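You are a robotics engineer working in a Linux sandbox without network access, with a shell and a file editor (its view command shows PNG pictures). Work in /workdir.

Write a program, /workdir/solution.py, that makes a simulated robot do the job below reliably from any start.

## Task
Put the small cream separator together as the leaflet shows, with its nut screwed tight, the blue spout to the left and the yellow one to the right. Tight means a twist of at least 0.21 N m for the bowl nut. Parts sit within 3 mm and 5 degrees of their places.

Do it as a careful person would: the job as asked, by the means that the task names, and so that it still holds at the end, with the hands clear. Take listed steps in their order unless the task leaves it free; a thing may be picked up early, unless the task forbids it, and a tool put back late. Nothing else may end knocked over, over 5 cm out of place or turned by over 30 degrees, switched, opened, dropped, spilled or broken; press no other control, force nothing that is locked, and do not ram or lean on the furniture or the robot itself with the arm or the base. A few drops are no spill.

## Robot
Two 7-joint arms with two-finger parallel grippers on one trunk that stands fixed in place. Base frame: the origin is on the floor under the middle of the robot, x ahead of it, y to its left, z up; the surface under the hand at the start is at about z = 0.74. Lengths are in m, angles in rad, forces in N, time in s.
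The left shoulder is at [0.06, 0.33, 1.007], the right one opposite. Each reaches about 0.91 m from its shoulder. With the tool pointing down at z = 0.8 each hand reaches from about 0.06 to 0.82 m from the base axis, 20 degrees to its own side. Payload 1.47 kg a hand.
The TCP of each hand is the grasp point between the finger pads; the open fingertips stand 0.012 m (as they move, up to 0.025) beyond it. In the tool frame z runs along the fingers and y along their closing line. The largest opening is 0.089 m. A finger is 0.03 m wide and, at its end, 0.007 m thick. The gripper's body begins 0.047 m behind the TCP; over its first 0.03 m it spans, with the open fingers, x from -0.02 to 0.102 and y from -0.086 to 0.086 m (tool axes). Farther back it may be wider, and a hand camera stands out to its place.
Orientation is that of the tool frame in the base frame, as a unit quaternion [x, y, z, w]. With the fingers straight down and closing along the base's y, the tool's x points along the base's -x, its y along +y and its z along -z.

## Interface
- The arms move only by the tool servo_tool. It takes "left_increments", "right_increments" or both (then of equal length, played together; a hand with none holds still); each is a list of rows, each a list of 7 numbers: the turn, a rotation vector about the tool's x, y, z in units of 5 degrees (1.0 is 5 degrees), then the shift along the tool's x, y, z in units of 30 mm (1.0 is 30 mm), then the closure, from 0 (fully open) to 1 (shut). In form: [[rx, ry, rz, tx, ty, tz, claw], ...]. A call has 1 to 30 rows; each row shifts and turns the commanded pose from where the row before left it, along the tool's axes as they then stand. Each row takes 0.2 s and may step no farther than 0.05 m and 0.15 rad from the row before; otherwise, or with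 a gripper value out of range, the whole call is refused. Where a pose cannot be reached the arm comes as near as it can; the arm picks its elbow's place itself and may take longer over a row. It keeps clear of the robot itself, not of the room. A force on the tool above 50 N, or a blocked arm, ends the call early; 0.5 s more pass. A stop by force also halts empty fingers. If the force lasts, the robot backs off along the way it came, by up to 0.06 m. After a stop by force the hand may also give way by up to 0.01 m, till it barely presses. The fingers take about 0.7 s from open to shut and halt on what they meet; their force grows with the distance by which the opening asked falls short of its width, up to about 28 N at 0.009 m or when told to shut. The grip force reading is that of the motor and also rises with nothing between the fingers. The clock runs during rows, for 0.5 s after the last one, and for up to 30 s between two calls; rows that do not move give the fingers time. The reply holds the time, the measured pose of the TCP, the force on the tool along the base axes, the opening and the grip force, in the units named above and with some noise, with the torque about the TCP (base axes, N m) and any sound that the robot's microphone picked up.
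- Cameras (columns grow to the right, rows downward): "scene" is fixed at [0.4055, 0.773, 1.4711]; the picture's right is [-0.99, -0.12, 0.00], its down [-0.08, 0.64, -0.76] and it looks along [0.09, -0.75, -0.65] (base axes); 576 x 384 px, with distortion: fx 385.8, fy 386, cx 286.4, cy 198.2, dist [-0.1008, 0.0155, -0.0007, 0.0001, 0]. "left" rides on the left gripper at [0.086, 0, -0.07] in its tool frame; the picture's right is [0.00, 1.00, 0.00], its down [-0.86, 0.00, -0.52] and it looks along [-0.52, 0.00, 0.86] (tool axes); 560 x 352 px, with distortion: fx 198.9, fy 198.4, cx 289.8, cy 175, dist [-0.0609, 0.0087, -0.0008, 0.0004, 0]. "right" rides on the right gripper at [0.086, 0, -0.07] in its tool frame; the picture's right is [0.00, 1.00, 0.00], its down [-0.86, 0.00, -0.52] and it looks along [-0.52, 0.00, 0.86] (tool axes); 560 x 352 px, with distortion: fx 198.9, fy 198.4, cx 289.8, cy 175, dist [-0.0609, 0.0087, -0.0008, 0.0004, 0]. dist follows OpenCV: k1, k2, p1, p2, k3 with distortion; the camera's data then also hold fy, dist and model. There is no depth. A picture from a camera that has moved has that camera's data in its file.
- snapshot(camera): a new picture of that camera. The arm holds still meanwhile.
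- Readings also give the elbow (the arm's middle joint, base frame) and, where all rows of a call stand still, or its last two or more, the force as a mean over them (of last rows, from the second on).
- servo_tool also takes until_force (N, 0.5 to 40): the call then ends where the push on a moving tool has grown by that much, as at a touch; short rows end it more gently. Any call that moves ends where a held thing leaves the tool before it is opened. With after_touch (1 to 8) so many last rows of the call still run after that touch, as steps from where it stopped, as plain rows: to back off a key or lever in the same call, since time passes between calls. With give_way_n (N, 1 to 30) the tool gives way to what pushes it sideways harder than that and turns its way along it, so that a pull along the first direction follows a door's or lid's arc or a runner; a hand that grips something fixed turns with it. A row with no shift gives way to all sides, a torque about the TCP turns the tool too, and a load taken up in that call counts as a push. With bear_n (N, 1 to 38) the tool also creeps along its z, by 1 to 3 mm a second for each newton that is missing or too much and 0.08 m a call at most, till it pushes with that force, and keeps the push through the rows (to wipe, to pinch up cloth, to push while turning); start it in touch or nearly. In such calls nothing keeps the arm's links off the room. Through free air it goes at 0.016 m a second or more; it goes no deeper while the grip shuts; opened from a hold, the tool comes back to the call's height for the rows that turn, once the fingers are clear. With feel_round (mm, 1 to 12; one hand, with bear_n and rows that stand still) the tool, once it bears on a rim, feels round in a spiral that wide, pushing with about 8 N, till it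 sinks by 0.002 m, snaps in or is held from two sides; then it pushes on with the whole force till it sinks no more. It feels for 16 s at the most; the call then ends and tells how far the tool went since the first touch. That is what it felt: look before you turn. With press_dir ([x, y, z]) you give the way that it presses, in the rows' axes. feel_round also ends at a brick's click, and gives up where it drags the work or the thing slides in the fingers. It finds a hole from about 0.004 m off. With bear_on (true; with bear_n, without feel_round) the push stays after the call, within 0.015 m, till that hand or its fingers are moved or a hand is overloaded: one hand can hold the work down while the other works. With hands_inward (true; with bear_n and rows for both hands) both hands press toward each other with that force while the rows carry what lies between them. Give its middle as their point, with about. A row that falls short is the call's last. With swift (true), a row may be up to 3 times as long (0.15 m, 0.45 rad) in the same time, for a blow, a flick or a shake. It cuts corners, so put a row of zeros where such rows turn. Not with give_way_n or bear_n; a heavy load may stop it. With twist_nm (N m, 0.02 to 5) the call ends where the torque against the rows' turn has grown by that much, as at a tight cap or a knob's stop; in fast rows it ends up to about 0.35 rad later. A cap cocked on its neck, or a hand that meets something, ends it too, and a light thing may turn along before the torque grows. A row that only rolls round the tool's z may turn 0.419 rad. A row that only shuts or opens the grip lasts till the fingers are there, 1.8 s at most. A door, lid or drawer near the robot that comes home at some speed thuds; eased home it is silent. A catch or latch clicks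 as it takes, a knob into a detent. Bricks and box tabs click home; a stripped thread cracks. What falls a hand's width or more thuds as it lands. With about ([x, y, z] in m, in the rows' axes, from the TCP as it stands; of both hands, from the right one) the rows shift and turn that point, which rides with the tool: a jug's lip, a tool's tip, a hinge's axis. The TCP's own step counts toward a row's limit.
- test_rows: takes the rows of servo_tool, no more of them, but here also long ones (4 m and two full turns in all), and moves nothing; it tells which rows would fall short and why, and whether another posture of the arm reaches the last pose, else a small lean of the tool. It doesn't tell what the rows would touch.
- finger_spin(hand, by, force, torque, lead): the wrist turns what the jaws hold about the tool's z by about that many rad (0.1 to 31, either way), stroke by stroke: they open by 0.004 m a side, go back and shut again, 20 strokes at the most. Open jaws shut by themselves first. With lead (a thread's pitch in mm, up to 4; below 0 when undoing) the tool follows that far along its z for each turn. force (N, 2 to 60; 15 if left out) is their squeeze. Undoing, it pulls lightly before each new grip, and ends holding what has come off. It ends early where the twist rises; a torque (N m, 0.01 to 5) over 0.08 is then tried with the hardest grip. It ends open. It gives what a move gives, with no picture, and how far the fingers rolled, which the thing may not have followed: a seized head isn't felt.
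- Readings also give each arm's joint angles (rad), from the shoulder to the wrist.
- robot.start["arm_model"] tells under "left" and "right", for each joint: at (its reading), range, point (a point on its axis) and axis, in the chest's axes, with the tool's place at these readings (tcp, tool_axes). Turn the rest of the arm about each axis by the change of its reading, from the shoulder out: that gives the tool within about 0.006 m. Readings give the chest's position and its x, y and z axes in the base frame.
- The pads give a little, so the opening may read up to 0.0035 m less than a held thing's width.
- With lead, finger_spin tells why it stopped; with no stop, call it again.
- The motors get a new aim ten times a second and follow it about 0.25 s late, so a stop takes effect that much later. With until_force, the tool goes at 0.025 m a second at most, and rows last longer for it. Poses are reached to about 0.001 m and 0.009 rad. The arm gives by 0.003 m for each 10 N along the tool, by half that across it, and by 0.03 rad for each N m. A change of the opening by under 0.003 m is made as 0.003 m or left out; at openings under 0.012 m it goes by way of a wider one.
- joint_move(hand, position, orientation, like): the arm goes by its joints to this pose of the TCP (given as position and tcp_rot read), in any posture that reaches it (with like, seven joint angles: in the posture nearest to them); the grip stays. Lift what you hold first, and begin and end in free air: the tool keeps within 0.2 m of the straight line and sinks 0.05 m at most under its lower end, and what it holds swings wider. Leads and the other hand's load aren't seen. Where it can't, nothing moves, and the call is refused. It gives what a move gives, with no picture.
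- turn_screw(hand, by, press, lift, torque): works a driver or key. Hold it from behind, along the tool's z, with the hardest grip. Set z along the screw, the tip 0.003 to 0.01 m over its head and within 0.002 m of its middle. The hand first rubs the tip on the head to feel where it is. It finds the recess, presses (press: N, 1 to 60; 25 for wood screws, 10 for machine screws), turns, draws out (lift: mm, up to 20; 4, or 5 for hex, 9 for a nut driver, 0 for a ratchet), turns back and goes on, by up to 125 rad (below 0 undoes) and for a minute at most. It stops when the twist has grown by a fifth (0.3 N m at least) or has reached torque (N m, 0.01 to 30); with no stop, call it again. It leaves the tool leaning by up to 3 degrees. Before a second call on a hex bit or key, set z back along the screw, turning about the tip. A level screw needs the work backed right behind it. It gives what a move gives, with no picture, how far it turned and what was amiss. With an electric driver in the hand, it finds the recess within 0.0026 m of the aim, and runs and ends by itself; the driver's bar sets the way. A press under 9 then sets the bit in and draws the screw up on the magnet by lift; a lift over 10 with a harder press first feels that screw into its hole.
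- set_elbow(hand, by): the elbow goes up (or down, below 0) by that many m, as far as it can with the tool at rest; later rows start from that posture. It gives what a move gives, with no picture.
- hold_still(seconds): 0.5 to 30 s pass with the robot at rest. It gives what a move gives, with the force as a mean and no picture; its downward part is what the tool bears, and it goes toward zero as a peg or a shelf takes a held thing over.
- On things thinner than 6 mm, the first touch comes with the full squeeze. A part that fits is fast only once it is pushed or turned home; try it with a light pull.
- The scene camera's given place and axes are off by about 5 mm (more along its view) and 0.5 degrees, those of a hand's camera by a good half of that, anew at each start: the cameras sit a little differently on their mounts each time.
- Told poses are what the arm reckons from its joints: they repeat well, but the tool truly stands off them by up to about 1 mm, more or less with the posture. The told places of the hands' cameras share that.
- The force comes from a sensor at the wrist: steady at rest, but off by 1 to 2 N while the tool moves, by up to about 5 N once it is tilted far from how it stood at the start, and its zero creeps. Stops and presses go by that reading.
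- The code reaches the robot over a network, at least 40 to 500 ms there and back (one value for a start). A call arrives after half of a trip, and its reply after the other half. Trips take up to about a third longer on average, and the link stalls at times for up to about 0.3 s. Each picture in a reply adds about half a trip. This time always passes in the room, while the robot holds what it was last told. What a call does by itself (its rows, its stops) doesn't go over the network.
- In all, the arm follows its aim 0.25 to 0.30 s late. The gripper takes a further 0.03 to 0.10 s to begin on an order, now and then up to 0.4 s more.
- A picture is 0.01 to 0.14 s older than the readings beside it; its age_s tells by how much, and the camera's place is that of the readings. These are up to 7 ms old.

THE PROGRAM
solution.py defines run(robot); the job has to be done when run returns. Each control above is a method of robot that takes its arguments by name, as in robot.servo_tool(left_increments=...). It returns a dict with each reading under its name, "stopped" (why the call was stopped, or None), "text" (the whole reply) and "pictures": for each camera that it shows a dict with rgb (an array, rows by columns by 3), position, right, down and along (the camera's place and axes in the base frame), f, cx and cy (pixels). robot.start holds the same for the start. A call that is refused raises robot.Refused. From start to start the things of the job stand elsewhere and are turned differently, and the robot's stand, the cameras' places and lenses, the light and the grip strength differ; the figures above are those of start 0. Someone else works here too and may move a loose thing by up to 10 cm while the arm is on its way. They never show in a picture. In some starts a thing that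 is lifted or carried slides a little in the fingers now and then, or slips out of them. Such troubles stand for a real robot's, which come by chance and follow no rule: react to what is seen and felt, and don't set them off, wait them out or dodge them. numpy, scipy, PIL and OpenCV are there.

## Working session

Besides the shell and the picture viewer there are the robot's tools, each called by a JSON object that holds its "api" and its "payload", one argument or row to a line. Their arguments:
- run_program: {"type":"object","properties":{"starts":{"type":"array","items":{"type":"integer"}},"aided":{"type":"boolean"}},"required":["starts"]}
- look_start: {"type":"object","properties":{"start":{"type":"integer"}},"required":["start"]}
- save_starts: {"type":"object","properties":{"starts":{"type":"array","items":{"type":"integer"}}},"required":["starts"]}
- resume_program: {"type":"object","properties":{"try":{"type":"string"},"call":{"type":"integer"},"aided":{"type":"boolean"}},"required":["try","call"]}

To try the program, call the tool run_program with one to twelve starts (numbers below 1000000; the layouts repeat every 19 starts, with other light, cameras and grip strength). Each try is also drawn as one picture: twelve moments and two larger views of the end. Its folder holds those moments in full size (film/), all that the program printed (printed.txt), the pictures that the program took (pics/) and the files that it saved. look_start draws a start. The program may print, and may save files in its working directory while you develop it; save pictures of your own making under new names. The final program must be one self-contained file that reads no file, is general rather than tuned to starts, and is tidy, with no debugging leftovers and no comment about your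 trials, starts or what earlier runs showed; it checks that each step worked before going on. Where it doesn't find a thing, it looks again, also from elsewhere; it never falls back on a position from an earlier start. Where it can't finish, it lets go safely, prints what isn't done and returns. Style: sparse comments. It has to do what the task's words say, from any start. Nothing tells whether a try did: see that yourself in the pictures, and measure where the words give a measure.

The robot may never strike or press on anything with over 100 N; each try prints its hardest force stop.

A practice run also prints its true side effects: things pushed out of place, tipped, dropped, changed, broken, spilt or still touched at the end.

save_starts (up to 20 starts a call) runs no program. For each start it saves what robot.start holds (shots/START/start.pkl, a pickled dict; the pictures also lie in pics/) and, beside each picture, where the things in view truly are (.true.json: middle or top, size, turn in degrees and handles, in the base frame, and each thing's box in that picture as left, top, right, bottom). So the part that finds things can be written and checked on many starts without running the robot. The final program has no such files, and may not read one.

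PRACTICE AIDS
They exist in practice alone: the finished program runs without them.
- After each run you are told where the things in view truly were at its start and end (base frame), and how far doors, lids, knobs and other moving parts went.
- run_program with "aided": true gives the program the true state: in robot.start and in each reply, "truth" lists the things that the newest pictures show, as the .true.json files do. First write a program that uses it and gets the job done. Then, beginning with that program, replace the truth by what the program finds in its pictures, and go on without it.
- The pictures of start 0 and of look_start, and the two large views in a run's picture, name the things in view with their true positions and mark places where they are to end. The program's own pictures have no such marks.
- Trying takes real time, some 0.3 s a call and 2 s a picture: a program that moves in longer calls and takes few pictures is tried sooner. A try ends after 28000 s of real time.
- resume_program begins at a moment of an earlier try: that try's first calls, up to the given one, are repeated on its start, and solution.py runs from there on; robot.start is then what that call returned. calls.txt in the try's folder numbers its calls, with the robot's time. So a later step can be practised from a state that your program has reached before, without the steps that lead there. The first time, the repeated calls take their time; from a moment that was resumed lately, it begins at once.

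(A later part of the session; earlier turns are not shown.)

```bash
cd /workdir && cat src/c.py src/d.py
```

```text
# ---------------------------------------------------------------- moving

class Trouble(Exception):
    """A step went wrong in a way that is worth another try."""


def pointing(yaw, tilt=0.0):
    """Tool axes with the camera towards yaw and the fingertips leaning that way by tilt."""
    return turn(yaw * UP) @ turn([0, -tilt, 0]) @ np.diag([1.0, -1.0, -1.0])


def yaw_of(axes):
    return np.arctan2(axes[0, 1], -axes[1, 1])


class Arm:
    REACH = 0.636

    def __init__(self, robot, side):
        self.robot, self.side = robot, side
        self.sign = 1 if side == 'left' else -1
        self.shoulder = np.add(robot.start['chest position'], robot.start['arm_model'][side]['point'][0])
        self.mount = np.zeros(6)
        self.read(robot.start)
        self.aim = self.pose
        self.claw = max(0.0, 1 - self.opening / FULL_OPENING)
        self.grasp = None
        self.parked = False

    def read(self, reply):
        self.reply = reply
        self.place = np.array(reply[f'{self.side}_position'])
        self.axes = Rotation.from_quat(reply[f'{self.side}_tcp_rot']).as_matrix()
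        self.opening = reply[f'{self.side}_grip_width']

    @property
    def pose(self):
        return self.place, self.axes

    def azimuth(self, place):
        return np.arctan2(*(place - self.shoulder)[1::-1])

    def roll(self, place, axes):
        """The wrist's turn from the middle of its range, where the camera faces away from the shoulder."""
        return wrap(yaw_of(axes) - self.azimuth(place))

    def stretch(self, place, axes):
        """The distance from the shoulder to the wrist."""
        wrist = place - 0.2468 * axes[:, 2] - self.shoulder
        along = wrist @ axes[:, 2]
        return np.hypot(along, norm(wrist - along * axes[:, 2]) - 0.076)

    def within_reach(self, place, axes):
        while self.stretch(place, axes) > self.REACH + 4 * MM and norm((place - self.shoulder)[:2]) > 0.3:
            place = place - 2 * MM * heading(self.azimuth(place))
        return place, axes

    def move(self, *poses, step=0.04, **guard):
        """Go through the poses in straight lines. Tells whether a guard ended the move."""
        rows, (place, axes) = [], self.aim
        for goal, goal_axes in poses:
            rotation = Rotation.from_matrix(axes.T @ goal_axes).as_rotvec()
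            count = max(1, int(np.ceil(max(norm(goal - place) / step, norm(rotation) / 0.13))))
            for _ in range(count):
                shift = axes.T @ (goal - place) / count
                rows.append([*map(float, rotation / count / np.radians(5)), *map(float, shift / 0.03), self.claw])
                axes = axes @ turn(rotation / count)
            place = goal
        self.aim, self.parked = (place, axes), False
        for first in range(0, len(rows), 30):
            self.read(self.robot.servo_tool(**{f'{self.side}_increments': rows[first:first + 30]}, **guard))
            stopped, short = self.reply['stopped'], 'out of reach' in self.reply['text']
            if stopped or short or 'bear_n' in guard:
                self.aim = self.pose
            if self.grasp and self.opening < self.grasp.width / 3:
                raise Trouble('the part slipped out of the fingers')
            if stopped and guard:
                return True
            if stopped or short and norm(self.place - place) > 5 * MM:
                raise Trouble(f'the {self.side} arm did not get there: {stopped or "out of reach"}')
        return False

    def route(self, place, axes):
        """Poses on the way to this one, within reach and without turning the wrist through its stop."""
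        start, start_axes = self.aim
        joint = self.sign * self.reply[f'{self.side}_joint angles'][6]
        first = self.azimuth(start) + joint + wrap(self.roll(start, start_axes) - joint)
        last = self.azimuth(place) + self.roll(place, axes)
        lean, end_lean = turn(-first * UP) @ start_axes, turn(-last * UP) @ axes
        change = Rotation.from_matrix(lean.T @ end_lean).as_rotvec()
        count = int(max(norm(place - start) / 0.036, (abs(last - first) + norm(change)) / 0.125)) + 1
        return [self.within_reach(start + t * (place - start), turn((first + t * (last - first)) * UP) @ lean @ turn(t * change))
                for t in np.linspace(0, 1, count + 1)[1:]]

    def travel(self, place, axes, level):
        """Go up to the level, across and down to the pose."""
        start, start_axes = self.aim
        if start[2] < level - 2 * MM:
            self.move(*self.route(np.r_[start[:2], level], start_axes))
        over = np.r_[place[:2], max(level, place[2])]
        down = [self.within_reach(over + t * (place - over), axes) for t in np.linspace(0, 1, int(norm(place - over) / 0.03) + 2)[1:]]
        self.move(*self.route(over, axes), *down)

    def rise(self, by, step=0.02, **guard):
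        return self.move((self.aim[0] + by * UP, self.aim[1]), step=step, **guard)

    def lower(self, by, gently=6 * MM):
        """Go down, the last part slowly. Tells whether something was touched."""
        return by > gently and self.rise(gently - by, 3 * MM, until_force=4) or self.rise(-min(by, gently), 1.5 * MM, until_force=3)

    def centre(self, point, over):
        """Bring a point that rides with the tool exactly over a place; the hop takes up the joints' slack."""
        for _ in range(3):
            error = (over - self.place - self.axes @ point) * [1, 1, 0]
            if norm(error) < 0.35 * MM:
                break
            place, axes = self.aim[0] + error, self.aim[1]
            self.move((place + 3 * MM * UP, axes), (place, axes), (place, axes))

    def set_opening(self, opening):
        self.claw = float(np.clip(1 - opening / FULL_OPENING, 0, 1))
        self.move(self.aim)

    def look(self):
        self.read(self.robot.hold_still(seconds=0.5))
        picture = self.robot.snapshot(camera=self.side)['pictures'][self.side]
        return View(picture, *self.pose, self.opening, self.mount)

    def park(self):
        if not self.parked:
            place = np.array([0.33, self.sign * 0.46, 1.08])
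            self.travel(place, pointing(0), max(1.05, self.aim[0][2]))
            self.parked = True


# ---------------------------------------------------------------- planning

@dataclass
class Grasp:
    """Lengths in mm. The pads meet the part at a height over its foot, and at a depth behind the fingertips."""
    width: float
    height: float
    depth: float
    approach: float = 16
    release: float = 7
    ahead: float = 0
    aside: float = 0
    pick_tilt: float = 20
    seat_tilt: float = 20
    cost: float = 0

    def __post_init__(self):
        for length in 'width', 'height', 'depth', 'approach', 'release', 'ahead', 'aside':
            setattr(self, length, getattr(self, length) * MM)

    def contact(self):
        return (fingertip(self.width) - self.depth) * UP

    def pose(self, thing, yaw, tilt):
        axes = pointing(yaw, tilt)
        contact = thing.foot + self.height * UP - self.ahead * heading(yaw) - self.aside * axes[:, 1]
        return contact - axes @ self.contact(), axes


SPOUT_GRASPS = [Grasp(16, 15, 9, ahead=68, pick_tilt=15, seat_tilt=10),
                *(Grasp(5.5, 24, 3.5, 7, 7, aside=side * 46.3, pick_tilt=15, seat_tilt=15, cost=1.5) for side in (1, -1))]
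GRASPS = {
    'carrier': [Grasp(19.4, 34, 10)],
    'disc': [Grasp(54.7, 1.2, 3.2, approach=14, release=5, seat_tilt=10)],
    'necked disc': [Grasp(27, 25, 6)],
    'hood': [Grasp(36.5, 56, 6)],
    'nut': [Grasp(29.6, 8.5, 4.5, pick_tilt=10, seat_tilt=10)],
    'blue spout': SPOUT_GRASPS,
    'yellow spout': SPOUT_GRASPS,
    'chamber': [Grasp(52, 35, 10, pick_tilt=25, seat_tilt=25)],
    'float': [Grasp(12.9, 22, 4, release=3.6, pick_tilt=20, seat_tilt=0)],
    'tank': [Grasp(6, 56, 8, 20, 9, aside=side * 62.5, pick_tilt=25, seat_tilt=25) for side in (1, -1)],
}


@dataclass
class Plan:
    cost: float
    arm: Arm
    grasp: Grasp
    tilt: float
    yaw: float
    goal: Thing


def posts(things, pegs):
    """Upright cylinders (x, y, radius, top) that enclose what stands on the table."""
    found = [(*peg, radius, TABLE + top) for peg in pegs for radius, top in ((0.009, 0.048), (0.05, 0.012))]
    for thing in things:
        x, y, z = thing.foot
        found += [(x, y, radius, z + top) for radius, top in thing.shape.outline if top > 0 and radius > 0]
        if thing.name == 'separator':
            found += [(x, y, 0.08, z + 0.012), (x + 0.06, y, 0.035, z + 0.076), (x + 0.09, y, 0.025, z + 0.05)]
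        found += tube_posts(thing)
    return np.array(found).reshape(-1, 4)


def tube_posts(thing):
    along = np.arange(0.055, 0.1, 0.01) if 'spout' in thing.name else []
    return [(*thing.points(np.array([r, 0, 0]))[:2], 0.009, thing.foot[2] + 0.023) for r in along]


def hand_points(opening):
    """Points on the lower faces of the hand and of its camera, in the tool frame."""
    boxes = [*hand_boxes(opening), [[0.04, -0.025, -0.1], [0.105, 0.025, -0.05]]]
    return np.concatenate([np.stack(np.meshgrid(*(np.linspace(low[k], high[k], int((high[k] - low[k]) / 0.013) + 2) for k in (0, 1)),
                                                high[2]), -1).reshape(-1, 3) for low, high in boxes])


def clearance(points, obstacles):
    obstacles = obstacles[norm(obstacles[:, :2] - points[:, :2].mean(0)) < obstacles[:, 2] + 0.14]
    beside = norm(points[:, None, :2] - obstacles[:, :2]) - obstacles[:, 2]
    return np.maximum(beside, points[:, None, 2] - obstacles[:, 3]).min(initial=1)


class Planner:
    """Chooses the hand, the grasp and the tool's yaw and tilt with which a part gets from here to there."""
    YAWS = np.radians(np.arange(-180, 180, 10))

    def __init__(self, arms, others, pegs, back):
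        self.arms, self.posts, self.back = arms, posts(others, pegs), back

    def cost(self, arm, grasp, thing, yaw, tilt, points):
        place, axes = grasp.pose(thing, yaw, tilt)
        seated = thing.height > 0.06
        headroom = 0.045 + max(0, 0.14 - thing.height) if seated else 0.075
        stretch = max(arm.stretch(place, axes), arm.stretch(place + headroom * UP, axes))
        roll = abs(arm.roll(place, axes))
        if stretch > arm.REACH or roll > 2.35 or arm.sign * place[1] < -0.2:
            return np.inf
        cost = 30 * max(0, stretch - 0.58) + 20 * max(0, 0.25 - stretch) + 0.15 * roll ** 2
        if seated:
            return cost
        points = place + points @ axes.T
        room = clearance(points, np.vstack([self.posts, *(tube_posts(thing) if grasp.aside else [])]))
        overhang = (points[:, 0] - 0.5 * (points[:, 2] - TABLE)).max() - self.back
        return cost + 250 * max(0, 0.014 - room) + 40 * max(0, overhang) if room > 2 * MM else np.inf

    def best(self, thing, goal):
        """The cheapest plan, or None. Only a spout has to end with the goal's bearing."""
        keyed = 'spout' in thing.name
        plans = []
        for arm in self.arms:
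            for grasp in GRASPS[thing.name]:
                points = hand_points(grasp.width + grasp.approach)
                most = min(grasp.pick_tilt, grasp.seat_tilt) if goal.height > 0.06 else grasp.pick_tilt
                yaws = [thing.bearing + np.pi] if grasp.ahead else self.YAWS
                for tilt in np.radians(np.arange(0, most + 1, 5)):
                    picks = np.array([self.cost(arm, grasp, thing, yaw, tilt, points) for yaw in yaws])
                    yaw = yaws[picks.argmin()]
                    if not np.isfinite(picks.min()):
                        continue
                    if keyed:
                        options = [(pick, yaw, goal.bearing - thing.bearing) for pick, yaw in zip(picks, yaws) if np.isfinite(pick)]
                    else:
                        options = [(picks.min(), yaw, end - yaw) for end in self.YAWS]
                    for pick, yaw, swing in options:
                        end = replace(goal, axes=turn((thing.bearing + swing) * UP))
                        cost = pick + self.cost(arm, grasp, end, yaw + swing, tilt, points)
                        plans.append(Plan(cost + grasp.cost + 3 * tilt + 0.1 * abs(wrap(swing)), arm, grasp, tilt, yaw, end))
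        return min((plan for plan in plans if np.isfinite(plan.cost)), key=lambda plan: plan.cost, default=None)

    def fits(self, thing, margin=0.012):
        """Whether the thing can stand there."""
        own = posts([thing], [])
        return (norm(own[:, None, :2] - self.posts[:, :2]) - own[:, None, 2] - self.posts[:, 2]).min() > margin

    def by_way_of(self, thing, goal, spots):
        """The cheapest plan to a spot on the table from which the goal can be reached, or None."""
        found = []
        for x, y in spots:
            for swing in (0, -0.8, 0.8) if 'spout' in thing.name else (0,):
                rest = upright(thing.name, x, y, bearing=goal.bearing + swing)
                first = self.fits(rest) and self.best(thing, rest)
                second = first and self.best(first.goal, goal)
                if second:
                    found.append(replace(first, cost=first.cost + second.cost))
            if len(found) >= 4:
                break
        return min(found, key=lambda plan: plan.cost, default=None)
```

```bash
cd /workdir && cat src/e.py src/z.py
```

```text
# ---------------------------------------------------------------- the job

@dataclass
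class Step:
    """Heights in mm: of the part's seat, of the rim it has to get past, and of its opening over its own foot."""
    name: str
    seat: float
    rim: float
    hole: float = 0
    bearing: float = 0

    def __post_init__(self):
        self.seat, self.rim, self.hole = self.seat * MM, self.rim * MM, self.hole * MM


LEAFLET = [Step('carrier', 92, 166), *(Step('disc', 96 + 4 * k, 138, 14) for k in range(5)), Step('necked disc', 116, 138, 14),
           Step('hood', 92, 166, 48), Step('nut', 163, 166), Step('blue spout', 116, 122, bearing=np.pi / 2),
           Step('yellow spout', 138, 144, bearing=-np.pi / 2), Step('chamber', 160, 166), Step('float', 178, 206),
           Step('tank', 196, 206)]
NUT_TIGHT = 0.154
NUT_TWIST = 0.3
LOWEST_OVER_SPINDLE = TABLE + 0.121
SEEN = 0.3


def holding(held, thing):
    """The tool's pose at which the held part stands as the thing does."""
    axes = thing.axes @ held.axes.T
    return thing.foot - axes @ held.foot, axes


def raised(thing, height):
    return replace(thing, foot=np.r_[thing.foot[:2], TABLE + height])


class Job:
    def __init__(self, robot):
        self.robot = robot
        self.arms = [Arm(robot, side) for side in ('left', 'right')]
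        self.stack, self.loose, self.pegs, self.views = [], [], [], []
        self.todo = list(LEAFLET)

    @property
    def centre(self):
        return self.stack[0].foot

    @property
    def top(self):
        return max(thing.height + thing.shape.height for thing in self.stack)

    @property
    def level(self):
        """The height at which an empty hand clears everything."""
        return TABLE + self.top + 0.05

    def use(self, arm):
        for other in self.arms:
            if other is not arm:
                other.park()

    # ---- finding things

    def find_separator(self):
        views = [View(self.robot.start['pictures'][arm.side], *arm.pose, arm.opening, arm.mount) for arm in self.arms]
        for arm in self.arms:
            arm.set_opening(0.002)
            arm.park()
        for arm in [*self.arms, None]:
            found = [pair for view in views for pair in candidates('separator', [view], [], np.array([0.55, 0.05]), 0.3)]
            rating, separator = max(found, key=lambda pair: pair[0], default=(0, None))
            if rating > 0.2:
                self.stack = [separator]
                return
            if arm:
                self.use(arm)
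                arm.travel(np.array([0.48, arm.sign * 0.12, 1.05]), pointing(0, 0.5), 1.05)
                views = [arm.look()]
        raise Trouble('the separator was not found')

    def overview(self, arm, shift=(0, 0)):
        """Pictures from above of this arm's half of the table."""
        self.use(arm)
        views = []
        for side in 0.37, 0.11:
            place = self.centre + [shift[0] - 0.03, arm.sign * side + shift[1], 0]
            arm.travel(np.r_[place[:2], max(1.0, self.level)], pointing(0, 0.49), self.level)
            views.append(arm.look())
        return views

    def calibrate(self):
        found = []
        for arm in self.arms:
            views = self.overview(arm)
            self.views += views
            for offset in 0, 0.3:
                for roll in np.array([-2.0, -0.7, 0.7, 2.0]) * -arm.sign + offset:
                    yaw = arm.azimuth(self.centre) + roll
                    place = self.centre - 0.02 * heading(yaw)
                    arm.travel(np.r_[place[:2], self.level], pointing(yaw), self.level)
                    views.append(arm.look())
                separator = calibrate(self.stack[0], views, arm.mount)
                if separator:
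                    break
            else:
                raise Trouble(f'the {arm.side} camera does not show the separator')
            found.append(separator.foot)
            note('calibrated', arm.side, separator.foot, arm.mount * 1e3, [rate(separator, [v]) for v in views])  # DEV
        self.stack = [upright('separator', *np.mean(found, 0)[:2])]

    def take_stock(self):
        """Find the parts that are still to go on in the newest overview pictures."""
        wanted = [step.name for step in self.todo]
        sightings = sorted((pair for name in set(wanted) for pair in candidates(name, self.views, self.stack)),
                           key=lambda pair: -pair[0])
        self.loose = []
        for _, thing in sightings:
            others = self.stack + self.loose
            if thing.name in wanted and not overlaps(thing, others):
                thing = sharpen(thing, self.views, others)
                note('  sight', thing.name, thing.foot, np.degrees(thing.bearing), rate(thing, self.views, others))  # DEV
                if rate(thing, self.views, others) > SEEN:
                    wanted.remove(thing.name)
                    self.loose.append(thing)
        self.pegs += [thing.foot[:2] for thing in self.loose
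                      if thing.height > 0.02 and all(norm(peg - thing.foot[:2]) > 0.02 for peg in self.pegs)]

    def survey(self, attempt):
        shift = [(0, 0), (-0.08, 0.05), (0.04, -0.06)][attempt % 3]
        self.views = [view for arm in self.arms for view in self.overview(arm, shift)]
        self.take_stock()

    def nearest(self, name):
        """The next part of this kind, looking again from elsewhere if none is known."""
        for attempt in range(4):
            known = [thing for thing in self.loose if thing.name == name]
            if known:
                return min(known, key=lambda thing: norm(thing.foot - self.centre))
            if attempt < 3:
                self.survey(attempt)
        raise LookupError(f'the {name} is nowhere to be seen')

    def reference(self):
        """The part of the stack that shows best where its axis is."""
        return next(thing for thing in self.stack[::-1] if thing.shape.radius > 0.045 and thing.name != 'tank')

    def stack_offset(self, view, others):
        """How far off its reckoned place this picture shows the stack."""
        reference = self.reference()
        seen = fit([reference], [shifts(1.5, 1.5, 1)], [view], [thing for thing in self.stack if thing is not reference] + others)[0]
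        return seen.foot - reference.foot

    # ---- handling things

    def plan(self, thing, goal):
        others = [other for other in self.stack + self.loose if other is not thing]
        planner = Planner(self.arms, others, [peg for peg in self.pegs if norm(peg - thing.foot[:2]) > 0.02], self.centre[0] + 0.2)
        plan = planner.best(thing, goal) or planner.by_way_of(thing, goal, self.free_spots(thing))
        if plan is None:
            raise LookupError(f'no hand can take the {thing.name} where it stands')
        return plan

    def free_spots(self, thing):
        """Places where the overview pictures show bare table, those between the shoulders first."""
        spots = np.mgrid[-0.16:0.11:0.03, -0.45:0.46:0.03].reshape(2, -1).T + self.centre[:2]
        patch = circles(np.outer([0.4, 0.8, 1.2], [thing.shape.radius, 0]), 12)[0]
        for spot in spots[np.argsort(norm(spots - [0.45, 0]))]:
            points = patch + [*spot, TABLE]
            bare = [view.visible(points, []) & (likeness(view.sample(view.project(points), view.tone), *COLOURS['wood']) > 0.2)
                    for view in self.views]
            if np.any(bare, 0).mean() > 0.9:
                yield spot

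    def confirm(self, thing, view):
        """Where the part stands now, by a picture from close above."""
        others = [other for other in self.stack + self.loose if other is not thing]
        for half in 0.015, 0.13:
            for rating, seen in candidates(thing.name, [view], others, thing.foot, half)[:1]:
                if rating > SEEN and abs(seen.height - thing.height) < 0.005:
                    return sharpen(replace(seen, axes=thing.axes), [view], others)
        return None

    def pick(self, thing, plan):
        """Take the part and lift it. Returns its pose in the tool's frame."""
        arm, grasp = plan.arm, plan.grasp
        self.use(arm)
        tips = grasp.height - grasp.depth
        hover = max(0.075 - thing.height, thing.shape.height + 0.02) - tips
        place, axes = grasp.pose(thing, plan.yaw, plan.tilt)
        arm.claw = 1 - (grasp.width + grasp.approach) / FULL_OPENING
        arm.travel(place + hover * UP, axes, self.level)
        view = arm.look()
        seen = self.confirm(thing, view)
        note('confirm', thing.name, None if seen is None else (seen.foot, (seen.foot - thing.foot) * 1e3, np.degrees(seen.bearing), rate(seen, [view])))  # DEV
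        self.loose.remove(thing)
        if seen is None:
            raise Trouble(f'the {thing.name} is no longer there')
        swing = wrap(seen.bearing - thing.bearing)
        if norm(seen.foot - thing.foot) > 6 * MM or abs(swing) > 0.12:
            self.loose.append(seen)
            raise Trouble(f'the {thing.name} has been moved')
        place, axes = grasp.pose(seen, plan.yaw + swing, plan.tilt)
        arm.move((place + hover * UP, axes))
        if arm.lower(hover, gently=4 * MM) and arm.place[2] > place[2] + 3.5 * MM:
            raise Trouble(f'the fingers met something over the {thing.name}')
        held = seen.seen_from(*arm.pose)
        arm.set_opening(0)
        note('closed', arm.opening, grasp.width, 'held', held.foot * 1e3, 'dz', (arm.place[2] - place[2]) * 1e3)  # DEV
        if abs(arm.opening - grasp.width) > 2.5 * MM:
            arm.set_opening(grasp.width + grasp.approach)
            raise Trouble(f'the fingers missed the {thing.name}')
        arm.grasp = grasp
        held.foot[1] = grasp.aside
        arm.move((arm.aim[0] + 0.012 * UP, arm.aim[1]), (arm.aim[0] + max(hover, 0.075 - thing.height) * UP, arm.aim[1]), step=0.012)
        return held

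    def inspect(self, arm, view, held):
        """The held part's pose in the tool's frame as the picture shows it; it may have slid or swung."""
        thing = held.carried_by(*arm.pose)
        x, y, z = arm.axes.T
        lever = thing.foot - arm.place - arm.axes @ arm.grasp.contact()
        slide, sink, swing, sag = np.r_[x, 0, 0, 0], np.r_[z, 0, 0, 0], np.r_[np.cross(y, lever), y], np.r_[np.cross(x, lever), x]
        contour = view.contour(thing, [])
        changes = [a * MM * slide + b * MM * sink + c * swing
                   for a in np.arange(-6, 6.1, 1) for b in np.arange(-3, 9.1, 1) for c in np.arange(-0.18, 0.19, 0.06)]
        best = max(changes, key=lambda change: view.edge_match(thing.moved(change), *contour).mean() - 8 * norm(change[:3]) - 0.4 * norm(change[3:]))
        freedom = [1.5 * MM * slide, MM * sink, 0.7 * MM * np.r_[y, 0, 0, 0], 0.012 * swing, (0.012 if arm.grasp.aside else 0.003) * sag]
        thing = fit([thing.moved(best)], [freedom], [view])[0]
        if 'spout' in thing.name and arm.grasp.aside:
            thing = aim_tube(thing, [view], [], span=0.5)
        now = thing.seen_from(*arm.pose)
        note('inspect', now.foot * 1e3, 'change', (now.foot - held.foot) * 1e3, 'rot', np.degrees(Rotation.from_matrix(now.axes @ held.axes.T).as_rotvec()), 'best', best * 1e3, rate(thing, [view]))  # DEV
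        truth_note(arm, thing)  # DEV
        if rate(thing, [view]) < 0.15:
            raise Trouble(f'the {held.name} does not sit right in the fingers')
        return now

    def let_go(self, arm):
        grasp, arm.grasp = arm.grasp, None
        arm.set_opening(arm.opening + grasp.release)

    def put_down(self, arm, held, goal):
        """Stand the held part on the table."""
        place, axes = holding(held, goal)
        arm.travel(place + 0.07 * UP, axes, place[2] + self.top + 0.012)
        arm.lower(0.074, gently=0.014)
        self.loose.append(raised(replace(held.carried_by(*arm.pose), axes=goal.axes), 0))
        self.let_go(arm)
        arm.rise(0.07)

    def seat(self, arm, held, goal, step):
        """Bring the held part over the stack, line it up by sight and lower it to its seat."""
        place, axes = holding(held, raised(goal, self.top + 0.012))
        arm.travel(place, axes, place[2])
        for attempt in range(4):
            view = arm.look()
            held = self.inspect(arm, view, held)
            offset = self.stack_offset(view, [held.carried_by(*arm.pose)])
            target = goal.moved(np.r_[offset, 0, 0, 0])
            place, axes = holding(held, target)
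            over = place + (self.top + 0.012 - step.seat) * UP
            entry = place + (step.rim - step.hole - step.seat + 0.006) * UP
            end = max(place[2] - 3 * MM, LOWEST_OVER_SPINDLE)
            arm.move((over, axes))
            touched = over[2] - entry[2] > 0.008 and arm.rise(entry[2] - over[2], 5 * MM, until_force=4)
            if not touched:
                arm.centre(held.points(step.hole * UP), target.foot)
                touched = arm.lower(arm.aim[0][2] - end, gently=9 * MM)
            gap = arm.place[2] - place[2]
            note('seat', step.name, attempt, 'offset', offset * 1e3, 'touched', touched, 'gap', gap * 1e3, 'F', arm.reply[arm.side + '_force'])  # DEV
            truth_note(arm, held.carried_by(*arm.pose))  # DEV
            if gap < max(2 * MM, end - place[2] + 1.5 * MM):
                return held
            arm.move((np.r_[arm.aim[0][:2], over[2]], arm.aim[1]), step=0.01)
        raise Trouble(f'the {step.name} does not go home')

    def find_on_stack(self, arm, goal):
        """Back away from the part just let go, and return it as a picture shows it on the stack."""
        place, axes = arm.aim
        clear = TABLE + max(self.top, goal.height + goal.shape.height) + 0.045
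        arm.move((np.r_[place[:2], max(clear, place[2] + 0.03)], axes), step=0.015)
        view = arm.look()
        offset = self.stack_offset(view, [goal])
        seen = fit([goal.moved(np.r_[offset, 0, 0, 0])], [[*shifts(1.5, 1.5, 2), *np.eye(6)[3:5] * 0.02]], [view], self.stack)[0]
        if 'spout' in goal.name:
            seen = aim_tube(seen, [view], self.stack, span=0.6)
        rating = rate(seen, [view], self.stack)
        seen = seen.moved(np.r_[-offset, 0, 0, 0])
        note('after', goal.name, (seen.foot - goal.foot) * 1e3, 'lean', np.degrees(seen.lean), 'turn', np.degrees(wrap(seen.bearing - goal.bearing)), rating)  # DEV
        truth_note(arm, seen)  # DEV
        return seen, rating

    def tighten(self, arm, nut):
        """Run the nut down its thread till the twist is reached."""
        grasp = GRASPS['nut'][0]
        for _ in range(6):
            place, axes = grasp.pose(nut, arm.azimuth(nut.foot), 0)
            arm.claw = 1 - (grasp.width + 0.012) / FULL_OPENING
            arm.travel(place + 0.03 * UP, axes, place[2] + 0.03)
            view = arm.look()
            offset = self.stack_offset(view, [nut])
            seen = fit([nut.moved(np.r_[offset, 0, 0, 0])], [shifts(0.5, 0.5, 3)], [view], self.stack, reaches=(4, 2, 1.5))[0]
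            note('nut at', (seen.foot - offset - self.centre) * 1e3, offset * 1e3, rate(seen, [view], self.stack))  # DEV
            truth_note(arm, seen)  # DEV
            place, axes = grasp.pose(seen, yaw_of(axes), 0)
            arm.move((place + 0.015 * UP, axes))
            arm.lower(0.015)
            arm.centre(grasp.contact(), seen.foot)
            arm.set_opening(0)
            start = arm.place[2]
            if nut.height > NUT_TIGHT + 0.006:
                arm.move((arm.aim[0], turn(-1.0 * UP) @ arm.aim[1]), bear_n=5)
            for _ in range(3):
                arm.read(self.robot.finger_spin(hand=arm.side, by=20, force=20, torque=NUT_TWIST, lead=1.5))
                note('spin', arm.reply['stopped'], arm.reply.get('fingers rolled'), arm.reply.get('strokes'), (arm.place[2] - start) * 1e3, arm.reply[arm.side + '_ft_torque'])  # DEV
                if arm.reply['stopped'] or arm.place[2] < start - 0.0105:
                    break
            arm.aim, arm.claw = arm.pose, 1 - arm.opening / FULL_OPENING
            twisted = 'torque asked for' in (arm.reply['stopped'] or '')
            nut = raised(nut, max(NUT_TIGHT, nut.height + arm.place[2] - start))
            seen, rating = self.find_on_stack(arm, nut)
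            nut = raised(nut, seen.height)
            if twisted and nut.height < NUT_TIGHT + 0.0018:
                return raised(nut, NUT_TIGHT)
        raise Trouble('the nut does not tighten')

    def fit_part(self, step):
        goal = upright(step.name, *self.centre[:2], step.seat, step.bearing)
        while True:
            thing = self.nearest(step.name)
            plan = self.plan(thing, goal)
            arm = plan.arm
            note('PLAN', step.name, arm.side, 'cost', plan.cost, 'tilt', np.degrees(plan.tilt), 'yaw', np.degrees(plan.yaw), 'aside', plan.grasp.aside, plan.goal.foot, 'clock', arm.reply['clock'])  # DEV
            held = self.pick(thing, plan)
            if plan.goal.height > 0.06:
                break
            self.put_down(arm, held, plan.goal)
        self.seat(arm, held, plan.goal, step)
        self.let_go(arm)
        seen, rating = self.find_on_stack(arm, plan.goal)
        self.stack.append(self.tighten(arm, goal) if step.name == 'nut' else goal)

    def run(self):
        self.find_separator()
        self.calibrate()
        self.take_stock()
        while self.todo:
            for attempt in range(5):
                try:
                    self.fit_part(self.todo[0])
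                    break
                except Trouble as trouble:
                    note('TROUBLE', trouble, [arm.reply['stopped'] for arm in self.arms])  # DEV
                    for arm in self.arms:
                        if arm.grasp:
                            arm.grasp = None
                            arm.look()  # DEV
                            arm.set_opening(0.06)
            else:
                raise LookupError(f'the {self.todo[0].name} could not be put on')
            self.todo.pop(0)


def run(robot):
    job = Job(robot)
    try:
        job.run()
    except (Trouble, LookupError) as trouble:
        print(f'Not done: {trouble}.')
    for arm in job.arms:
        arm.park()


# ---- practice wrapper
import pickle, traceback, time
NAMES={'disc carrier':'carrier','cone disc':'disc','necked disc':'necked disc','bowl hood':'hood','bowl nut':'nut','milk spout':'blue spout','cream spout':'yellow spout','float chamber':'chamber','milk float':'float','milk tank':'tank'}
LOG=[]; NOTES=[]; TRUTH=[[]]
def fmt(x):
    if isinstance(x,(float,np.floating)): return f'{x:.3f}' if abs(x)<1 else f'{x:.1f}'
    if isinstance(x,np.ndarray) and x.ndim==1: return '['+' '.join((f'{v:.4f}' if 0.7<x[-1]<1.2 and 0.2<x[0]<1 and len(x)==3 and abs(x[1])<.7 else f'{v:.1f}') for v in x)+']'
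    if isinstance(x,(list,tuple)): return '('+' '.join(fmt(v) for v in x)+')'
    return str(x)
def note(*a):
    NOTES.append(f'{len(LOG)} '+' '.join(fmt(x) for x in a))
def truth_note(arm,thing):
    c=thing.points(np.array([0.026 if 'spout' in thing.name else 0,0,thing.shape.height/2]))
    l=[t for t in TRUTH[0] if NAMES.get(t['name'])==thing.name]
    if l:
        t=min(l,key=lambda t:norm(np.array(t['centre'])-c)); note('      truth-est',(np.array(t['centre'])-c)*1e3,'tilt',t.get('tilt'),'yaw',t.get('yaw'))
class Logged:
    def __init__(s,r): s.r=r; s.start=r.start; s.Refused=r.Refused
    def __getattr__(s,n):
        def call(**k):
            out=getattr(s.r,n)(**k); LOG.append((n,k,out))
            if out.get('truth'): TRUTH[0]=out['truth']
            st=out.get('stopped')
            if st and 'changed by as much' not in st and n!='finger_spin': note('STOPPED',st)
            if 'out of reach' in out.get('text','') or 'sound' in out.get('text',''): note('TEXT',[l[:200] for l in out['text'].split('\n') if 'out of reach' in l or 'sound' in l])
            return out
        return call
real_run=run
def run(robot):
    t0=time.time()
    try: real_run(Logged(robot))
    except Exception: note(traceback.format_exc()); print(traceback.format_exc()[-600:])
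    finally:
        note('END real',time.time()-t0,'cpu',time.process_time())
        open('notes.txt','w').write('\n'.join(NOTES)+'\n')
        pickle.dump((dict(robot.start),LOG),open('log.pkl','wb'))
        print('troubles',[n[:90] for n in NOTES if 'TROUBLE' in n][:6])
```

```bash
cd /workdir && cat runs/015_start0/notes.txt | cut -c1-220 | head -120; cat dev/t.py dev/showlog.py
```

```text
22 calibrated left [0.5301 0.0498 0.7400] [-0.4 -0.6 4.0 0.9 5.9 2.9] (0.175 0.399 0.454 0.491 0.543 0.500)
42 calibrated right [0.5302 0.0501 0.7400] [2.0 0.7 0.3 -1.6 -2.0 -4.1] (0.411 0.561 0.596 0.534 0.450 0.476)
42   sight disc [0.5122 0.2920 0.7675] 0.000 0.686
42   sight chamber [0.4264 -0.4042 0.7400] 0.000 0.679
42   sight nut [0.4344 0.2734 0.7400] 0.000 0.676
42   sight disc [0.5024 0.2075 0.7675] 0.000 0.666
42   sight disc [0.5964 0.2824 0.7675] 0.000 0.660
42   sight disc [0.5218 0.3767 0.7675] 0.000 0.655
42   sight disc [0.6062 0.3668 0.7675] 0.000 0.645
42   sight yellow spout [0.4731 -0.1515 0.7400] -171.4 0.628
42   sight tank [0.6509 -0.3050 0.7400] 0.000 0.618
42   sight necked disc [0.5868 0.1980 0.7675] 0.000 0.601
42   sight blue spout [0.7173 -0.0367 0.7400] -109.1 0.583
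42   sight float [0.3870 0.1061 0.7400] 0.000 0.546
42   sight hood [0.3600 0.2951 0.7400] 0.000 0.516
42   sight carrier [0.3839 -0.0102 0.7400] 0.000 0.434
42 PLAN carrier left cost 0.017 tilt 0.000 yaw -50.0 aside 0.000 [0.5302 0.0500 0.8320] clock 54.5
47 confirm carrier ([0.3839 -0.0108 0.7400] [-0.0 -0.6 0.0] 0.000 0.398)
51 closed 0.020 0.019 held [-0.5 -0.5 49.4] dz -0.846
56 inspect [-1.2 -0.1 49.0] change [-0.7 -0.1 -0.4] rot [-0.1 -0.9 -0.0] best [-1.3 1.5 -1.0 0.0 0.0 0.0] 0.206
56       truth-est [0.2 0.2 -0.1] tilt 0 yaw -21.0
59 seat carrier 0 offset [-0.2 -0.3 0.2] touched True gap 16.2 F (0.000 -0.200 -0.300)
59       truth-est [0.5 -0.5 0.6] tilt 0 yaw -20.0
62 inspect [-1.3 -0.1 49.0] change [-0.0 -0.0 0.1] rot [-0.0 -0.0 -0.0] best [0.0 -0.0 0.0 0.0 0.0 0.0] 0.218
62       truth-est [-0.0 0.0 1.0] tilt 0 yaw -20.0
65 seat carrier 1 offset [-0.4 -0.2 -0.1] touched True gap -0.488 F (-0.600 1.5 0.100)
65       truth-est [-0.6 -0.3 0.6] tilt 0 yaw -19.0
69 after carrier [-0.6 0.7 -1.9] lean 0.817 turn -0.001 0.166
69       truth-est [0.1 -1.7 1.9] tilt 0 yaw -19.0
69 PLAN disc left cost 0.021 tilt 0.000 yaw -10.0 aside 0.000 [0.5302 0.0500 0.8360] clock 160.1
73 confirm disc ([0.5026 0.2079 0.7675] [0.2 0.4 0.0] 0.000 0.614)
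77 closed 0.055 0.055 held [-0.8 -1.2 21.2] dz 1.2
82 inspect [-2.4 -0.2 22.9] change [-1.7 -0.2 1.7] rot [-1.2 -1.1 0.0] best [0.0 0.0 -0.0 0.0 0.0 0.0] 0.558
82       truth-est [0.9 -0.4 1.9] tilt 1 yaw -96.0
88 seat disc 0 offset [0.0 -0.3 -0.1] touched False gap 2.2 F (-0.100 -0.300 0.000)
88       truth-est [1.0 -0.9 1.6] tilt 1 yaw -96.0
92 after disc [0.2 -0.5 -0.9] lean 1.0 turn 0.002 0.315
92       truth-est [0.5 -0.5 0.6] tilt 0 yaw -96.0
92 PLAN disc left cost 0.021 tilt 0.000 yaw -10.0 aside 0.000 [0.5302 0.0500 0.8400] clock 201.5
96 confirm disc ([0.5967 0.2824 0.7675] [0.2 -0.0 0.0] 0.000 0.605)
100 closed 0.055 0.055 held [-0.9 -1.2 22.6] dz 2.5
105 inspect [-2.6 -0.3 23.9] change [-1.7 -0.3 1.2] rot [-0.1 -2.0 0.0] best [0.0 0.0 0.0 0.0 0.0 0.0] 0.539
105       truth-est [1.9 -1.0 2.1] tilt 1 yaw -96.0
112 seat disc 0 offset [-0.1 -0.0 -0.1] touched False gap -1.0 F (0.000 -0.300 0.300)
112       truth-est [1.1 -0.7 1.8] tilt 2 yaw -96.0
116 after disc [0.2 0.2 -1.1] lean 0.771 turn 0.001 0.323
116       truth-est [0.5488 -0.1366 0.8196] tilt 0 yaw -96.0
116 PLAN disc left cost 0.038 tilt 0.000 yaw 0.000 aside 0.000 [0.5302 0.0500 0.8440] clock 243.0
120 confirm disc ([0.5124 0.2923 0.7675] [0.2 0.3 0.0] 0.000 0.610)
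124 closed 0.050 0.055 held [-0.6 -0.8 22.7] dz 7.7
125 TROUBLE the fingers missed the disc (None None)
125 PLAN disc left cost 0.038 tilt 0.000 yaw 0.000 aside 0.000 [0.5302 0.0500 0.8440] clock 261.8
129 confirm disc ([0.6066 0.3669 0.7675] [0.4 0.1 0.0] 0.000 0.614)
133 closed 0.033 0.055 held [-1.0 -0.6 23.1] dz 16.8
134 TROUBLE the fingers missed the disc (None None)
134 PLAN disc left cost 0.056 tilt 0.000 yaw 10.0 aside 0.000 [0.5302 0.0500 0.8440] clock 279.8
138 confirm disc ([0.5218 0.3771 0.7675] [0.0 0.4 0.0] 0.000 0.623)
142 closed 0.035 0.055 held [-0.3 -1.2 24.4] dz 15.6
143 TROUBLE the fingers missed the disc (None None)
158   sight disc [0.5234 0.3773 0.7675] 0.000 0.676
158   sight chamber [0.4258 -0.4048 0.7400] 0.000 0.674
158   sight disc [0.6075 0.3676 0.7675] 0.000 0.665
158   sight yellow spout [0.4732 -0.1521 0.7400] -174.2 0.635
158   sight tank [0.6506 -0.3054 0.7400] 0.000 0.629
158   sight disc [0.5136 0.2922 0.7675] 0.000 0.627
158   sight blue spout [0.7173 -0.0375 0.7400] -109.5 0.588
158   sight float [0.3875 0.1051 0.7400] 0.000 0.575
158   sight necked disc [0.5874 0.1983 0.7675] 0.000 0.562
158   sight nut [0.4979 0.2128 0.7400] 0.000 0.156
158   sight nut [0.4825 -0.2459 0.7400] 0.000 0.110
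158   sight nut [0.6435 0.0497 0.7400] 0.000 0.116
158 PLAN disc left cost 0.038 tilt 0.000 yaw 0.000 aside 0.000 [0.5302 0.0500 0.8440] clock 311.8
163 confirm disc ([0.5134 0.2926 0.7675] [-0.2 0.4 0.0] 0.000 0.645)
167 closed 0.032 0.055 held [-0.7 -1.4 25.5] dz 17.3
168 TROUBLE the fingers missed the disc (None None)
168 PLAN disc left cost 0.038 tilt 0.000 yaw 0.000 aside 0.000 [0.5302 0.0500 0.8440] clock 357.1
172 confirm disc ([0.6076 0.3684 0.7675] [0.2 0.9 0.0] 0.000 0.646)
176 closed 0.027 0.055 held [-1.2 -1.4 26.0] dz 19.6
177 TROUBLE the fingers missed the disc (None None)
179 END real 415.8 cpu 39.8
import sys,glob,pickle,json,time,os
sys.path.insert(0,'/workdir/dev')
import numpy as np, cv2
np.set_printoptions(precision=4,suppress=True,linewidth=200)
def loadsrc(*names):
    src=''.join(open(f'/workdir/src/{n}.py').read() for n in names)
    open('/tmp/sol_mod.py','w').write(src); sys.path.insert(0,'/tmp'); import sol_mod; return sol_mod
def hcat(l):
    h=max(i.shape[0] for i in l); return np.hstack([np.pad(i,((0,h-i.shape[0]),(0,4),(0,0))) for i in l])
def grid(l,n):
    l=l+[l[0]*0]*(-len(l)%n)
    return np.vstack([np.hstack(l[i:i+n]) for i in range(0,len(l),n)])
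NAMES={'disc carrier':'carrier','cone disc':'disc','necked disc':'necked disc','bowl hood':'hood','bowl nut':'nut','milk spout':'blue spout','cream spout':'yellow spout','float chamber':'chamber','milk float':'float','milk tank':'tank'}
def truthlist(i):
    seen={}
    for c in ['scene','left','right']:
        for t in json.load(open(f'/workdir/shots/{i}/pics/000_{c}.true.json'))['things']:
            seen[(t['name'],tuple(t['centre']))]=t
    return list(seen.values())
def things_of(S,tl):
    out=[]
    for t in tl:
        if t['name'] not in NAMES: continue
        n=NAMES[t['name']]; c=np.array(t['centre'],float); y=np.radians(t['yaw'])
        if 'spout' in n: c-=0.026*S.heading(y)
        out.append(S.upright(n,c[0],c[1],c[2]-S.SHAPES[n].height/2-.74,y))
    return out
def shots(S,path,mount=None,gain=None):
    out=[]
    for t,h,r in pickle.load(open(path,'rb')):
        d=t[1]
        v=S.View(r['pictures'][h],np.array(d[h+'_position']),S.Rotation.from_quat(d[h+'_tcp_rot']).as_matrix(),d[h+'_grip_width'],np.zeros(6) if mount is None else mount[h])
        v.tag=t[0]; v.hand=h; v.read=d; v.truth=r.get('truth'); out.append(v)
    return out
def rundir(i): return glob.glob(f'/workdir/runs/01[234]_start{i}')[0]
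def bgr(v,g=1): return (255*np.clip(v.image[...,::-1]/255,0,1)**g).astype(np.uint8)
M0={h:np.load(f'/workdir/dev/mount_{h}.npy') for h in('left','right')}

def sep_truth(i):
    p=json.load(open('/workdir/dev/sep.json')); return np.array(p[i])
def startviews(S,i,mount=None):
    st=pickle.load(open(f'/workdir/shots/{i}/start.pkl','rb')); out=[]
    for h in('left','right'):
        v=S.View(st['pictures'][h],np.array(st[h+'_position']),S.Rotation.from_quat(st[h+'_tcp_rot']).as_matrix(),st[h+'_grip_width'],np.zeros(6)); v.hand=h; out.append(v)
    return out
import sys,pickle,glob,numpy as np
np.set_printoptions(precision=4,suppress=True,linewidth=200)
d=glob.glob('/workdir/runs/'+sys.argv[1])[0]; st,L=pickle.load(open(d+'/log.pkl','rb')); h=sys.argv[2]
for i in range(int(sys.argv[3]),min(len(L),int(sys.argv[4]))+1):
    n,k,r=L[i-1]; rows=k.get(h+'_increments')
    ks={a:b for a,b in k.items() if 'incr' not in a}
    ex=[l[:260] for l in r.get('text','').split('\n') if not l.startswith(('left_','right_','chest','clock','left joints','right joints'))] if n!='snapshot' else ''
    print(i,n[:5],ks,'' if not rows else (len(rows),(np.sum(rows,0)[3:6]*30).round(1).tolist(),round(rows[-1][6],2)),r.get(h+'_position',''),r.get(h+'_force',''),r.get(h+'_grip_width',''),r.get('clock',''),[e if 'changed by as' not in e else 'TOUCH' for e in ex])
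```

View /workdir/start0/pics/000_scene.png

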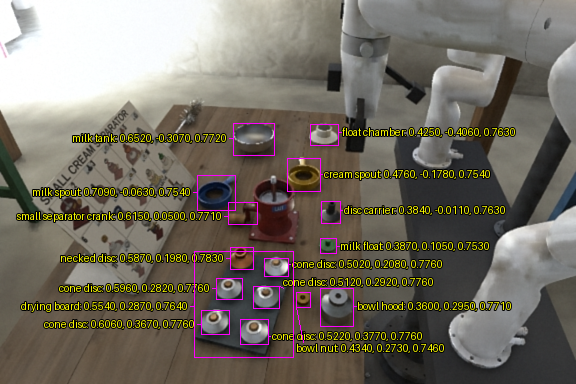

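```bash
cd /workdir && python dev/showlog.py 015_start0 left 70 126 | cut -c1-230
```

```text
70 servo {} (1, [0.1, 0.0, -5.0], 0.23) [0.5318, 0.048, 0.9564] [-0.4, -0.4, -0.3] 0.0684 162.3 []
71 servo {} (10, [-108.5, -114.9, 117.7], 0.23) [0.5032, 0.2057, 0.8368] [0.0, -0.1, 0.1] 0.0684 166.0 []
72 hold_ {'seconds': 0.5}  [0.5033, 0.2058, 0.8368] [0.0, -0.1, -0.1] 0.0684 167.3 []
73 snaps {'camera': 'left'}      []
74 servo {} (1, [0.1, -0.4, 0.0], 0.23) [0.5032, 0.2068, 0.837] [0.1, 0.2, 0.1] 0.0684 170.0 []
75 servo {'until_force': 4} (16, [0.0, -0.0, 45.5], 0.23) [0.5036, 0.2064, 0.7923] [-0.2, -0.8, 0.0] 0.0684 174.1 []
76 servo {'until_force': 3} (3, [0.0, -0.0, 4.0], 0.23) [0.5032, 0.2065, 0.7887] [0.1, -0.5, 0.1] 0.0684 175.5 []
77 servo {} (1, [0.0, 0.0, 0.0], 1.0) [0.5033, 0.2065, 0.7888] [-0.5, -0.5, 2.6] 0.0547 177.3 []
78 servo {} (6, [-0.0, 0.0, -49.5], 1.0) [0.5029, 0.2072, 0.838] [0.1, -0.1, -0.3] 0.0547 179.4 []
79 servo {} (3, [-0.0, 0.0, -102.2], 1.0) [0.5031, 0.2075, 0.94] [-0.2, -0.2, 0.0] 0.0547 180.9 []
80 servo {} (6, [55.2, 150.8, -0.2], 1.0) [0.5313, 0.0482, 0.9395] [-0.1, -0.5, 0.1] 0.0547 183.0 []
81 hold_ {'seconds': 0.5}  [0.5313, 0.0486, 0.9397] [0.0, -0.5, 0.2] 0.0547 184.3 []
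82 snaps {'camera': 'left'}      []
83 servo {} (1, [1.3, 0.9, -1.7], 1.0) [0.5331, 0.0476, 0.9425] [-0.1, 0.0, -0.1] 0.0547 186.1 []
84 servo {'until_force': 4} (10, [-0.8, 1.1, 48.0], 1.0) [0.5325, 0.0479, 0.894] [-0.1, -0.5, 0.2] 0.0547 189.0 []
85 servo {} (3, [-0.6, -0.6, 0.0], 1.0) [0.5325, 0.0482, 0.8941] [-0.2, -0.1, -0.3] 0.0547 190.4 []
86 servo {} (3, [-0.5, -0.3, -0.0], 1.0) [0.5318, 0.0487, 0.8941] [0.0, -0.3, 0.1] 0.0547 191.9 []
87 servo {'until_force': 4} (8, [-0.4, 0.5, 22.9], 1.0) [0.5321, 0.0486, 0.8706] [0.0, -0.2, 0.3] 0.0547 194.4 []
88 servo {'until_force': 3} (7, [-0.2, 0.2, 9.0], 1.0) [0.5319, 0.0488, 0.8611] [-0.1, -0.3, 0.0] 0.0547 196.6 []
89 servo {} (1, [0.0, 0.0, 0.0], 0.33) [0.532, 0.0489, 0.8612] [-0.1, -0.2, 0.1] 0.06 197.9 []
90 servo {} (7, [1.5, -2.0, -90.0], 0.33) [0.5316, 0.0491, 0.9521] [-0.2, 0.0, -0.4] 0.06 200.2 []
91 hold_ {'seconds': 0.5}  [0.5316, 0.0488, 0.9519] [-0.2, 0.0, -0.2] 0.06 201.5 []
92 snaps {'camera': 'left'}      []
93 servo {} (1, [0.1, -0.1, -5.0], 0.23) [0.5315, 0.049, 0.9572] [0.1, 0.2, -0.2] 0.0688 203.2 []
94 servo {} (11, [24.1, -240.4, 122.2], 0.23) [0.5975, 0.2813, 0.8378] [-0.1, -0.5, 0.1] 0.0688 206.4 []
95 hold_ {'seconds': 0.5}  [0.5974, 0.2812, 0.838] [-0.3, -0.3, 0.2] 0.0688 207.7 []
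96 snaps {'camera': 'left'}      []
97 servo {} (1, [0.2, -0.0, -0.0], 0.23) [0.5974, 0.2813, 0.838] [-0.2, -0.3, 0.2] 0.0688 209.6 []
98 servo {'until_force': 4} (16, [-0.0, 0.0, 45.5], 0.23) [0.5974, 0.2813, 0.7933] [-0.1, 0.1, 0.2] 0.0688 213.6 []
99 servo {'until_force': 3} (3, [-0.0, 0.0, 4.0], 0.23) [0.5973, 0.281, 0.7901] [-0.1, -0.3, 0.1] 0.0688 215.1 []
100 servo {} (1, [0.0, 0.0, 0.0], 1.0) [0.5971, 0.281, 0.79] [-0.1, -0.2, 0.0] 0.0547 217.1 []
101 servo {} (6, [0.0, -0.0, -49.5], 1.0) [0.5969, 0.281, 0.8396] [0.2, -0.4, 0.5] 0.0547 219.2 []
102 servo {} (3, [0.0, -0.0, -103.6], 1.0) [0.5971, 0.2809, 0.9427] [-0.3, -0.4, -0.1] 0.0547 220.6 []
103 servo {} (8, [-24.3, 240.5, -0.4], 1.0) [0.5311, 0.0478, 0.9424] [0.3, -0.4, 0.1] 0.0547 223.1 []
104 hold_ {'seconds': 0.5}  [0.5312, 0.0482, 0.9425] [0.1, -0.3, 0.3] 0.0547 224.4 []
105 snaps {'camera': 'left'}      []
106 servo {} (1, [0.7, 0.4, -1.2], 1.0) [0.531, 0.0471, 0.9439] [-0.4, 0.3, 0.6] 0.0547 226.2 []
107 servo {'until_force': 4} (10, [-1.8, 0.3, 48.0], 1.0) [0.5317, 0.0476, 0.8955] [-0.3, 0.0, -0.4] 0.0547 229.1 []
108 servo {} (3, [-0.4, -1.6, -0.0], 1.0) [0.5317, 0.0501, 0.8954] [-0.1, -0.1, -0.4] 0.0547 230.6 []
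109 servo {} (3, [0.1, 0.9, -0.0], 1.0) [0.532, 0.0484, 0.8958] [0.5, -0.5, 0.0] 0.0547 232.0 []
110 servo {} (3, [-0.5, -0.7, -0.0], 1.0) [0.5318, 0.0496, 0.8955] [0.3, -0.4, -0.1] 0.0547 233.5 []
111 servo {'until_force': 4} (8, [-0.9, 0.1, 23.8], 1.0) [0.5315, 0.0496, 0.8714] [0.3, -0.1, -0.1] 0.0547 235.9 []
112 servo {'until_force': 3} (7, [-0.3, 0.0, 9.0], 1.0) [0.5314, 0.05, 0.8628] [0.0, -0.3, 0.3] 0.0547 238.2 []
113 servo {} (1, [0.0, 0.0, 0.0], 0.33) [0.5313, 0.05, 0.8629] [0.3, -0.4, 0.5] 0.06 239.5 []
114 servo {} (7, [3.3, -0.5, -89.9], 0.33) [0.5317, 0.0494, 0.953] [0.0, -0.8, 1.0] 0.06 241.7 []
115 hold_ {'seconds': 0.5}  [0.5318, 0.0496, 0.9525] [0.0, -0.7, 0.6] 0.06 243.0 []
116 snaps {'camera': 'left'}      []
117 servo {} (1, [0.2, -0.0, -5.0], 0.23) [0.532, 0.0497, 0.9576] [0.2, -0.3, -0.1] 0.0688 245.3 []
118 servo {} (11, [-42.8, -237.8, 118.6], 0.23) [0.5129, 0.2918, 0.8388] [0.2, -0.4, 0.1] 0.0688 248.5 []
119 hold_ {'seconds': 0.5}  [0.513, 0.2917, 0.8388] [0.0, -0.5, 0.0] 0.0688 249.9 []
120 snaps {'camera': 'left'}      []
121 servo {} (1, [0.2, -0.3, -0.0], 0.23) [0.513, 0.2917, 0.8388] [0.0, -0.4, -0.1] 0.0688 251.7 []
122 servo {'until_force': 4} (16, [-0.0, -0.0, 45.5], 0.23) [0.5131, 0.2913, 0.7937] [0.1, -0.2, 0.0] 0.0688 255.8 []
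123 servo {'until_force': 3} (3, [-0.0, -0.0, 4.0], 0.23) [0.513, 0.2915, 0.7902] [0.0, -0.2, 0.0] 0.0688 257.2 []
124 servo {} (1, [0.0, 0.0, 0.0], 1.0) [0.5142, 0.2897, 0.7952] [-6.0, -3.6, 15.6] 0.0498 259.2 []
125 servo {} (1, [0.0, 0.0, 0.0], 0.23) [0.514, 0.2879, 0.7986] [-0.1, -0.3, 0.2] 0.0684 261.8 []
126 servo {} (5, [0.0, 0.0, -168.5], 0.23) [0.5126, 0.2917, 0.9579] [-0.3, -0.5, 0.0] 0.0684 263.7 []
```

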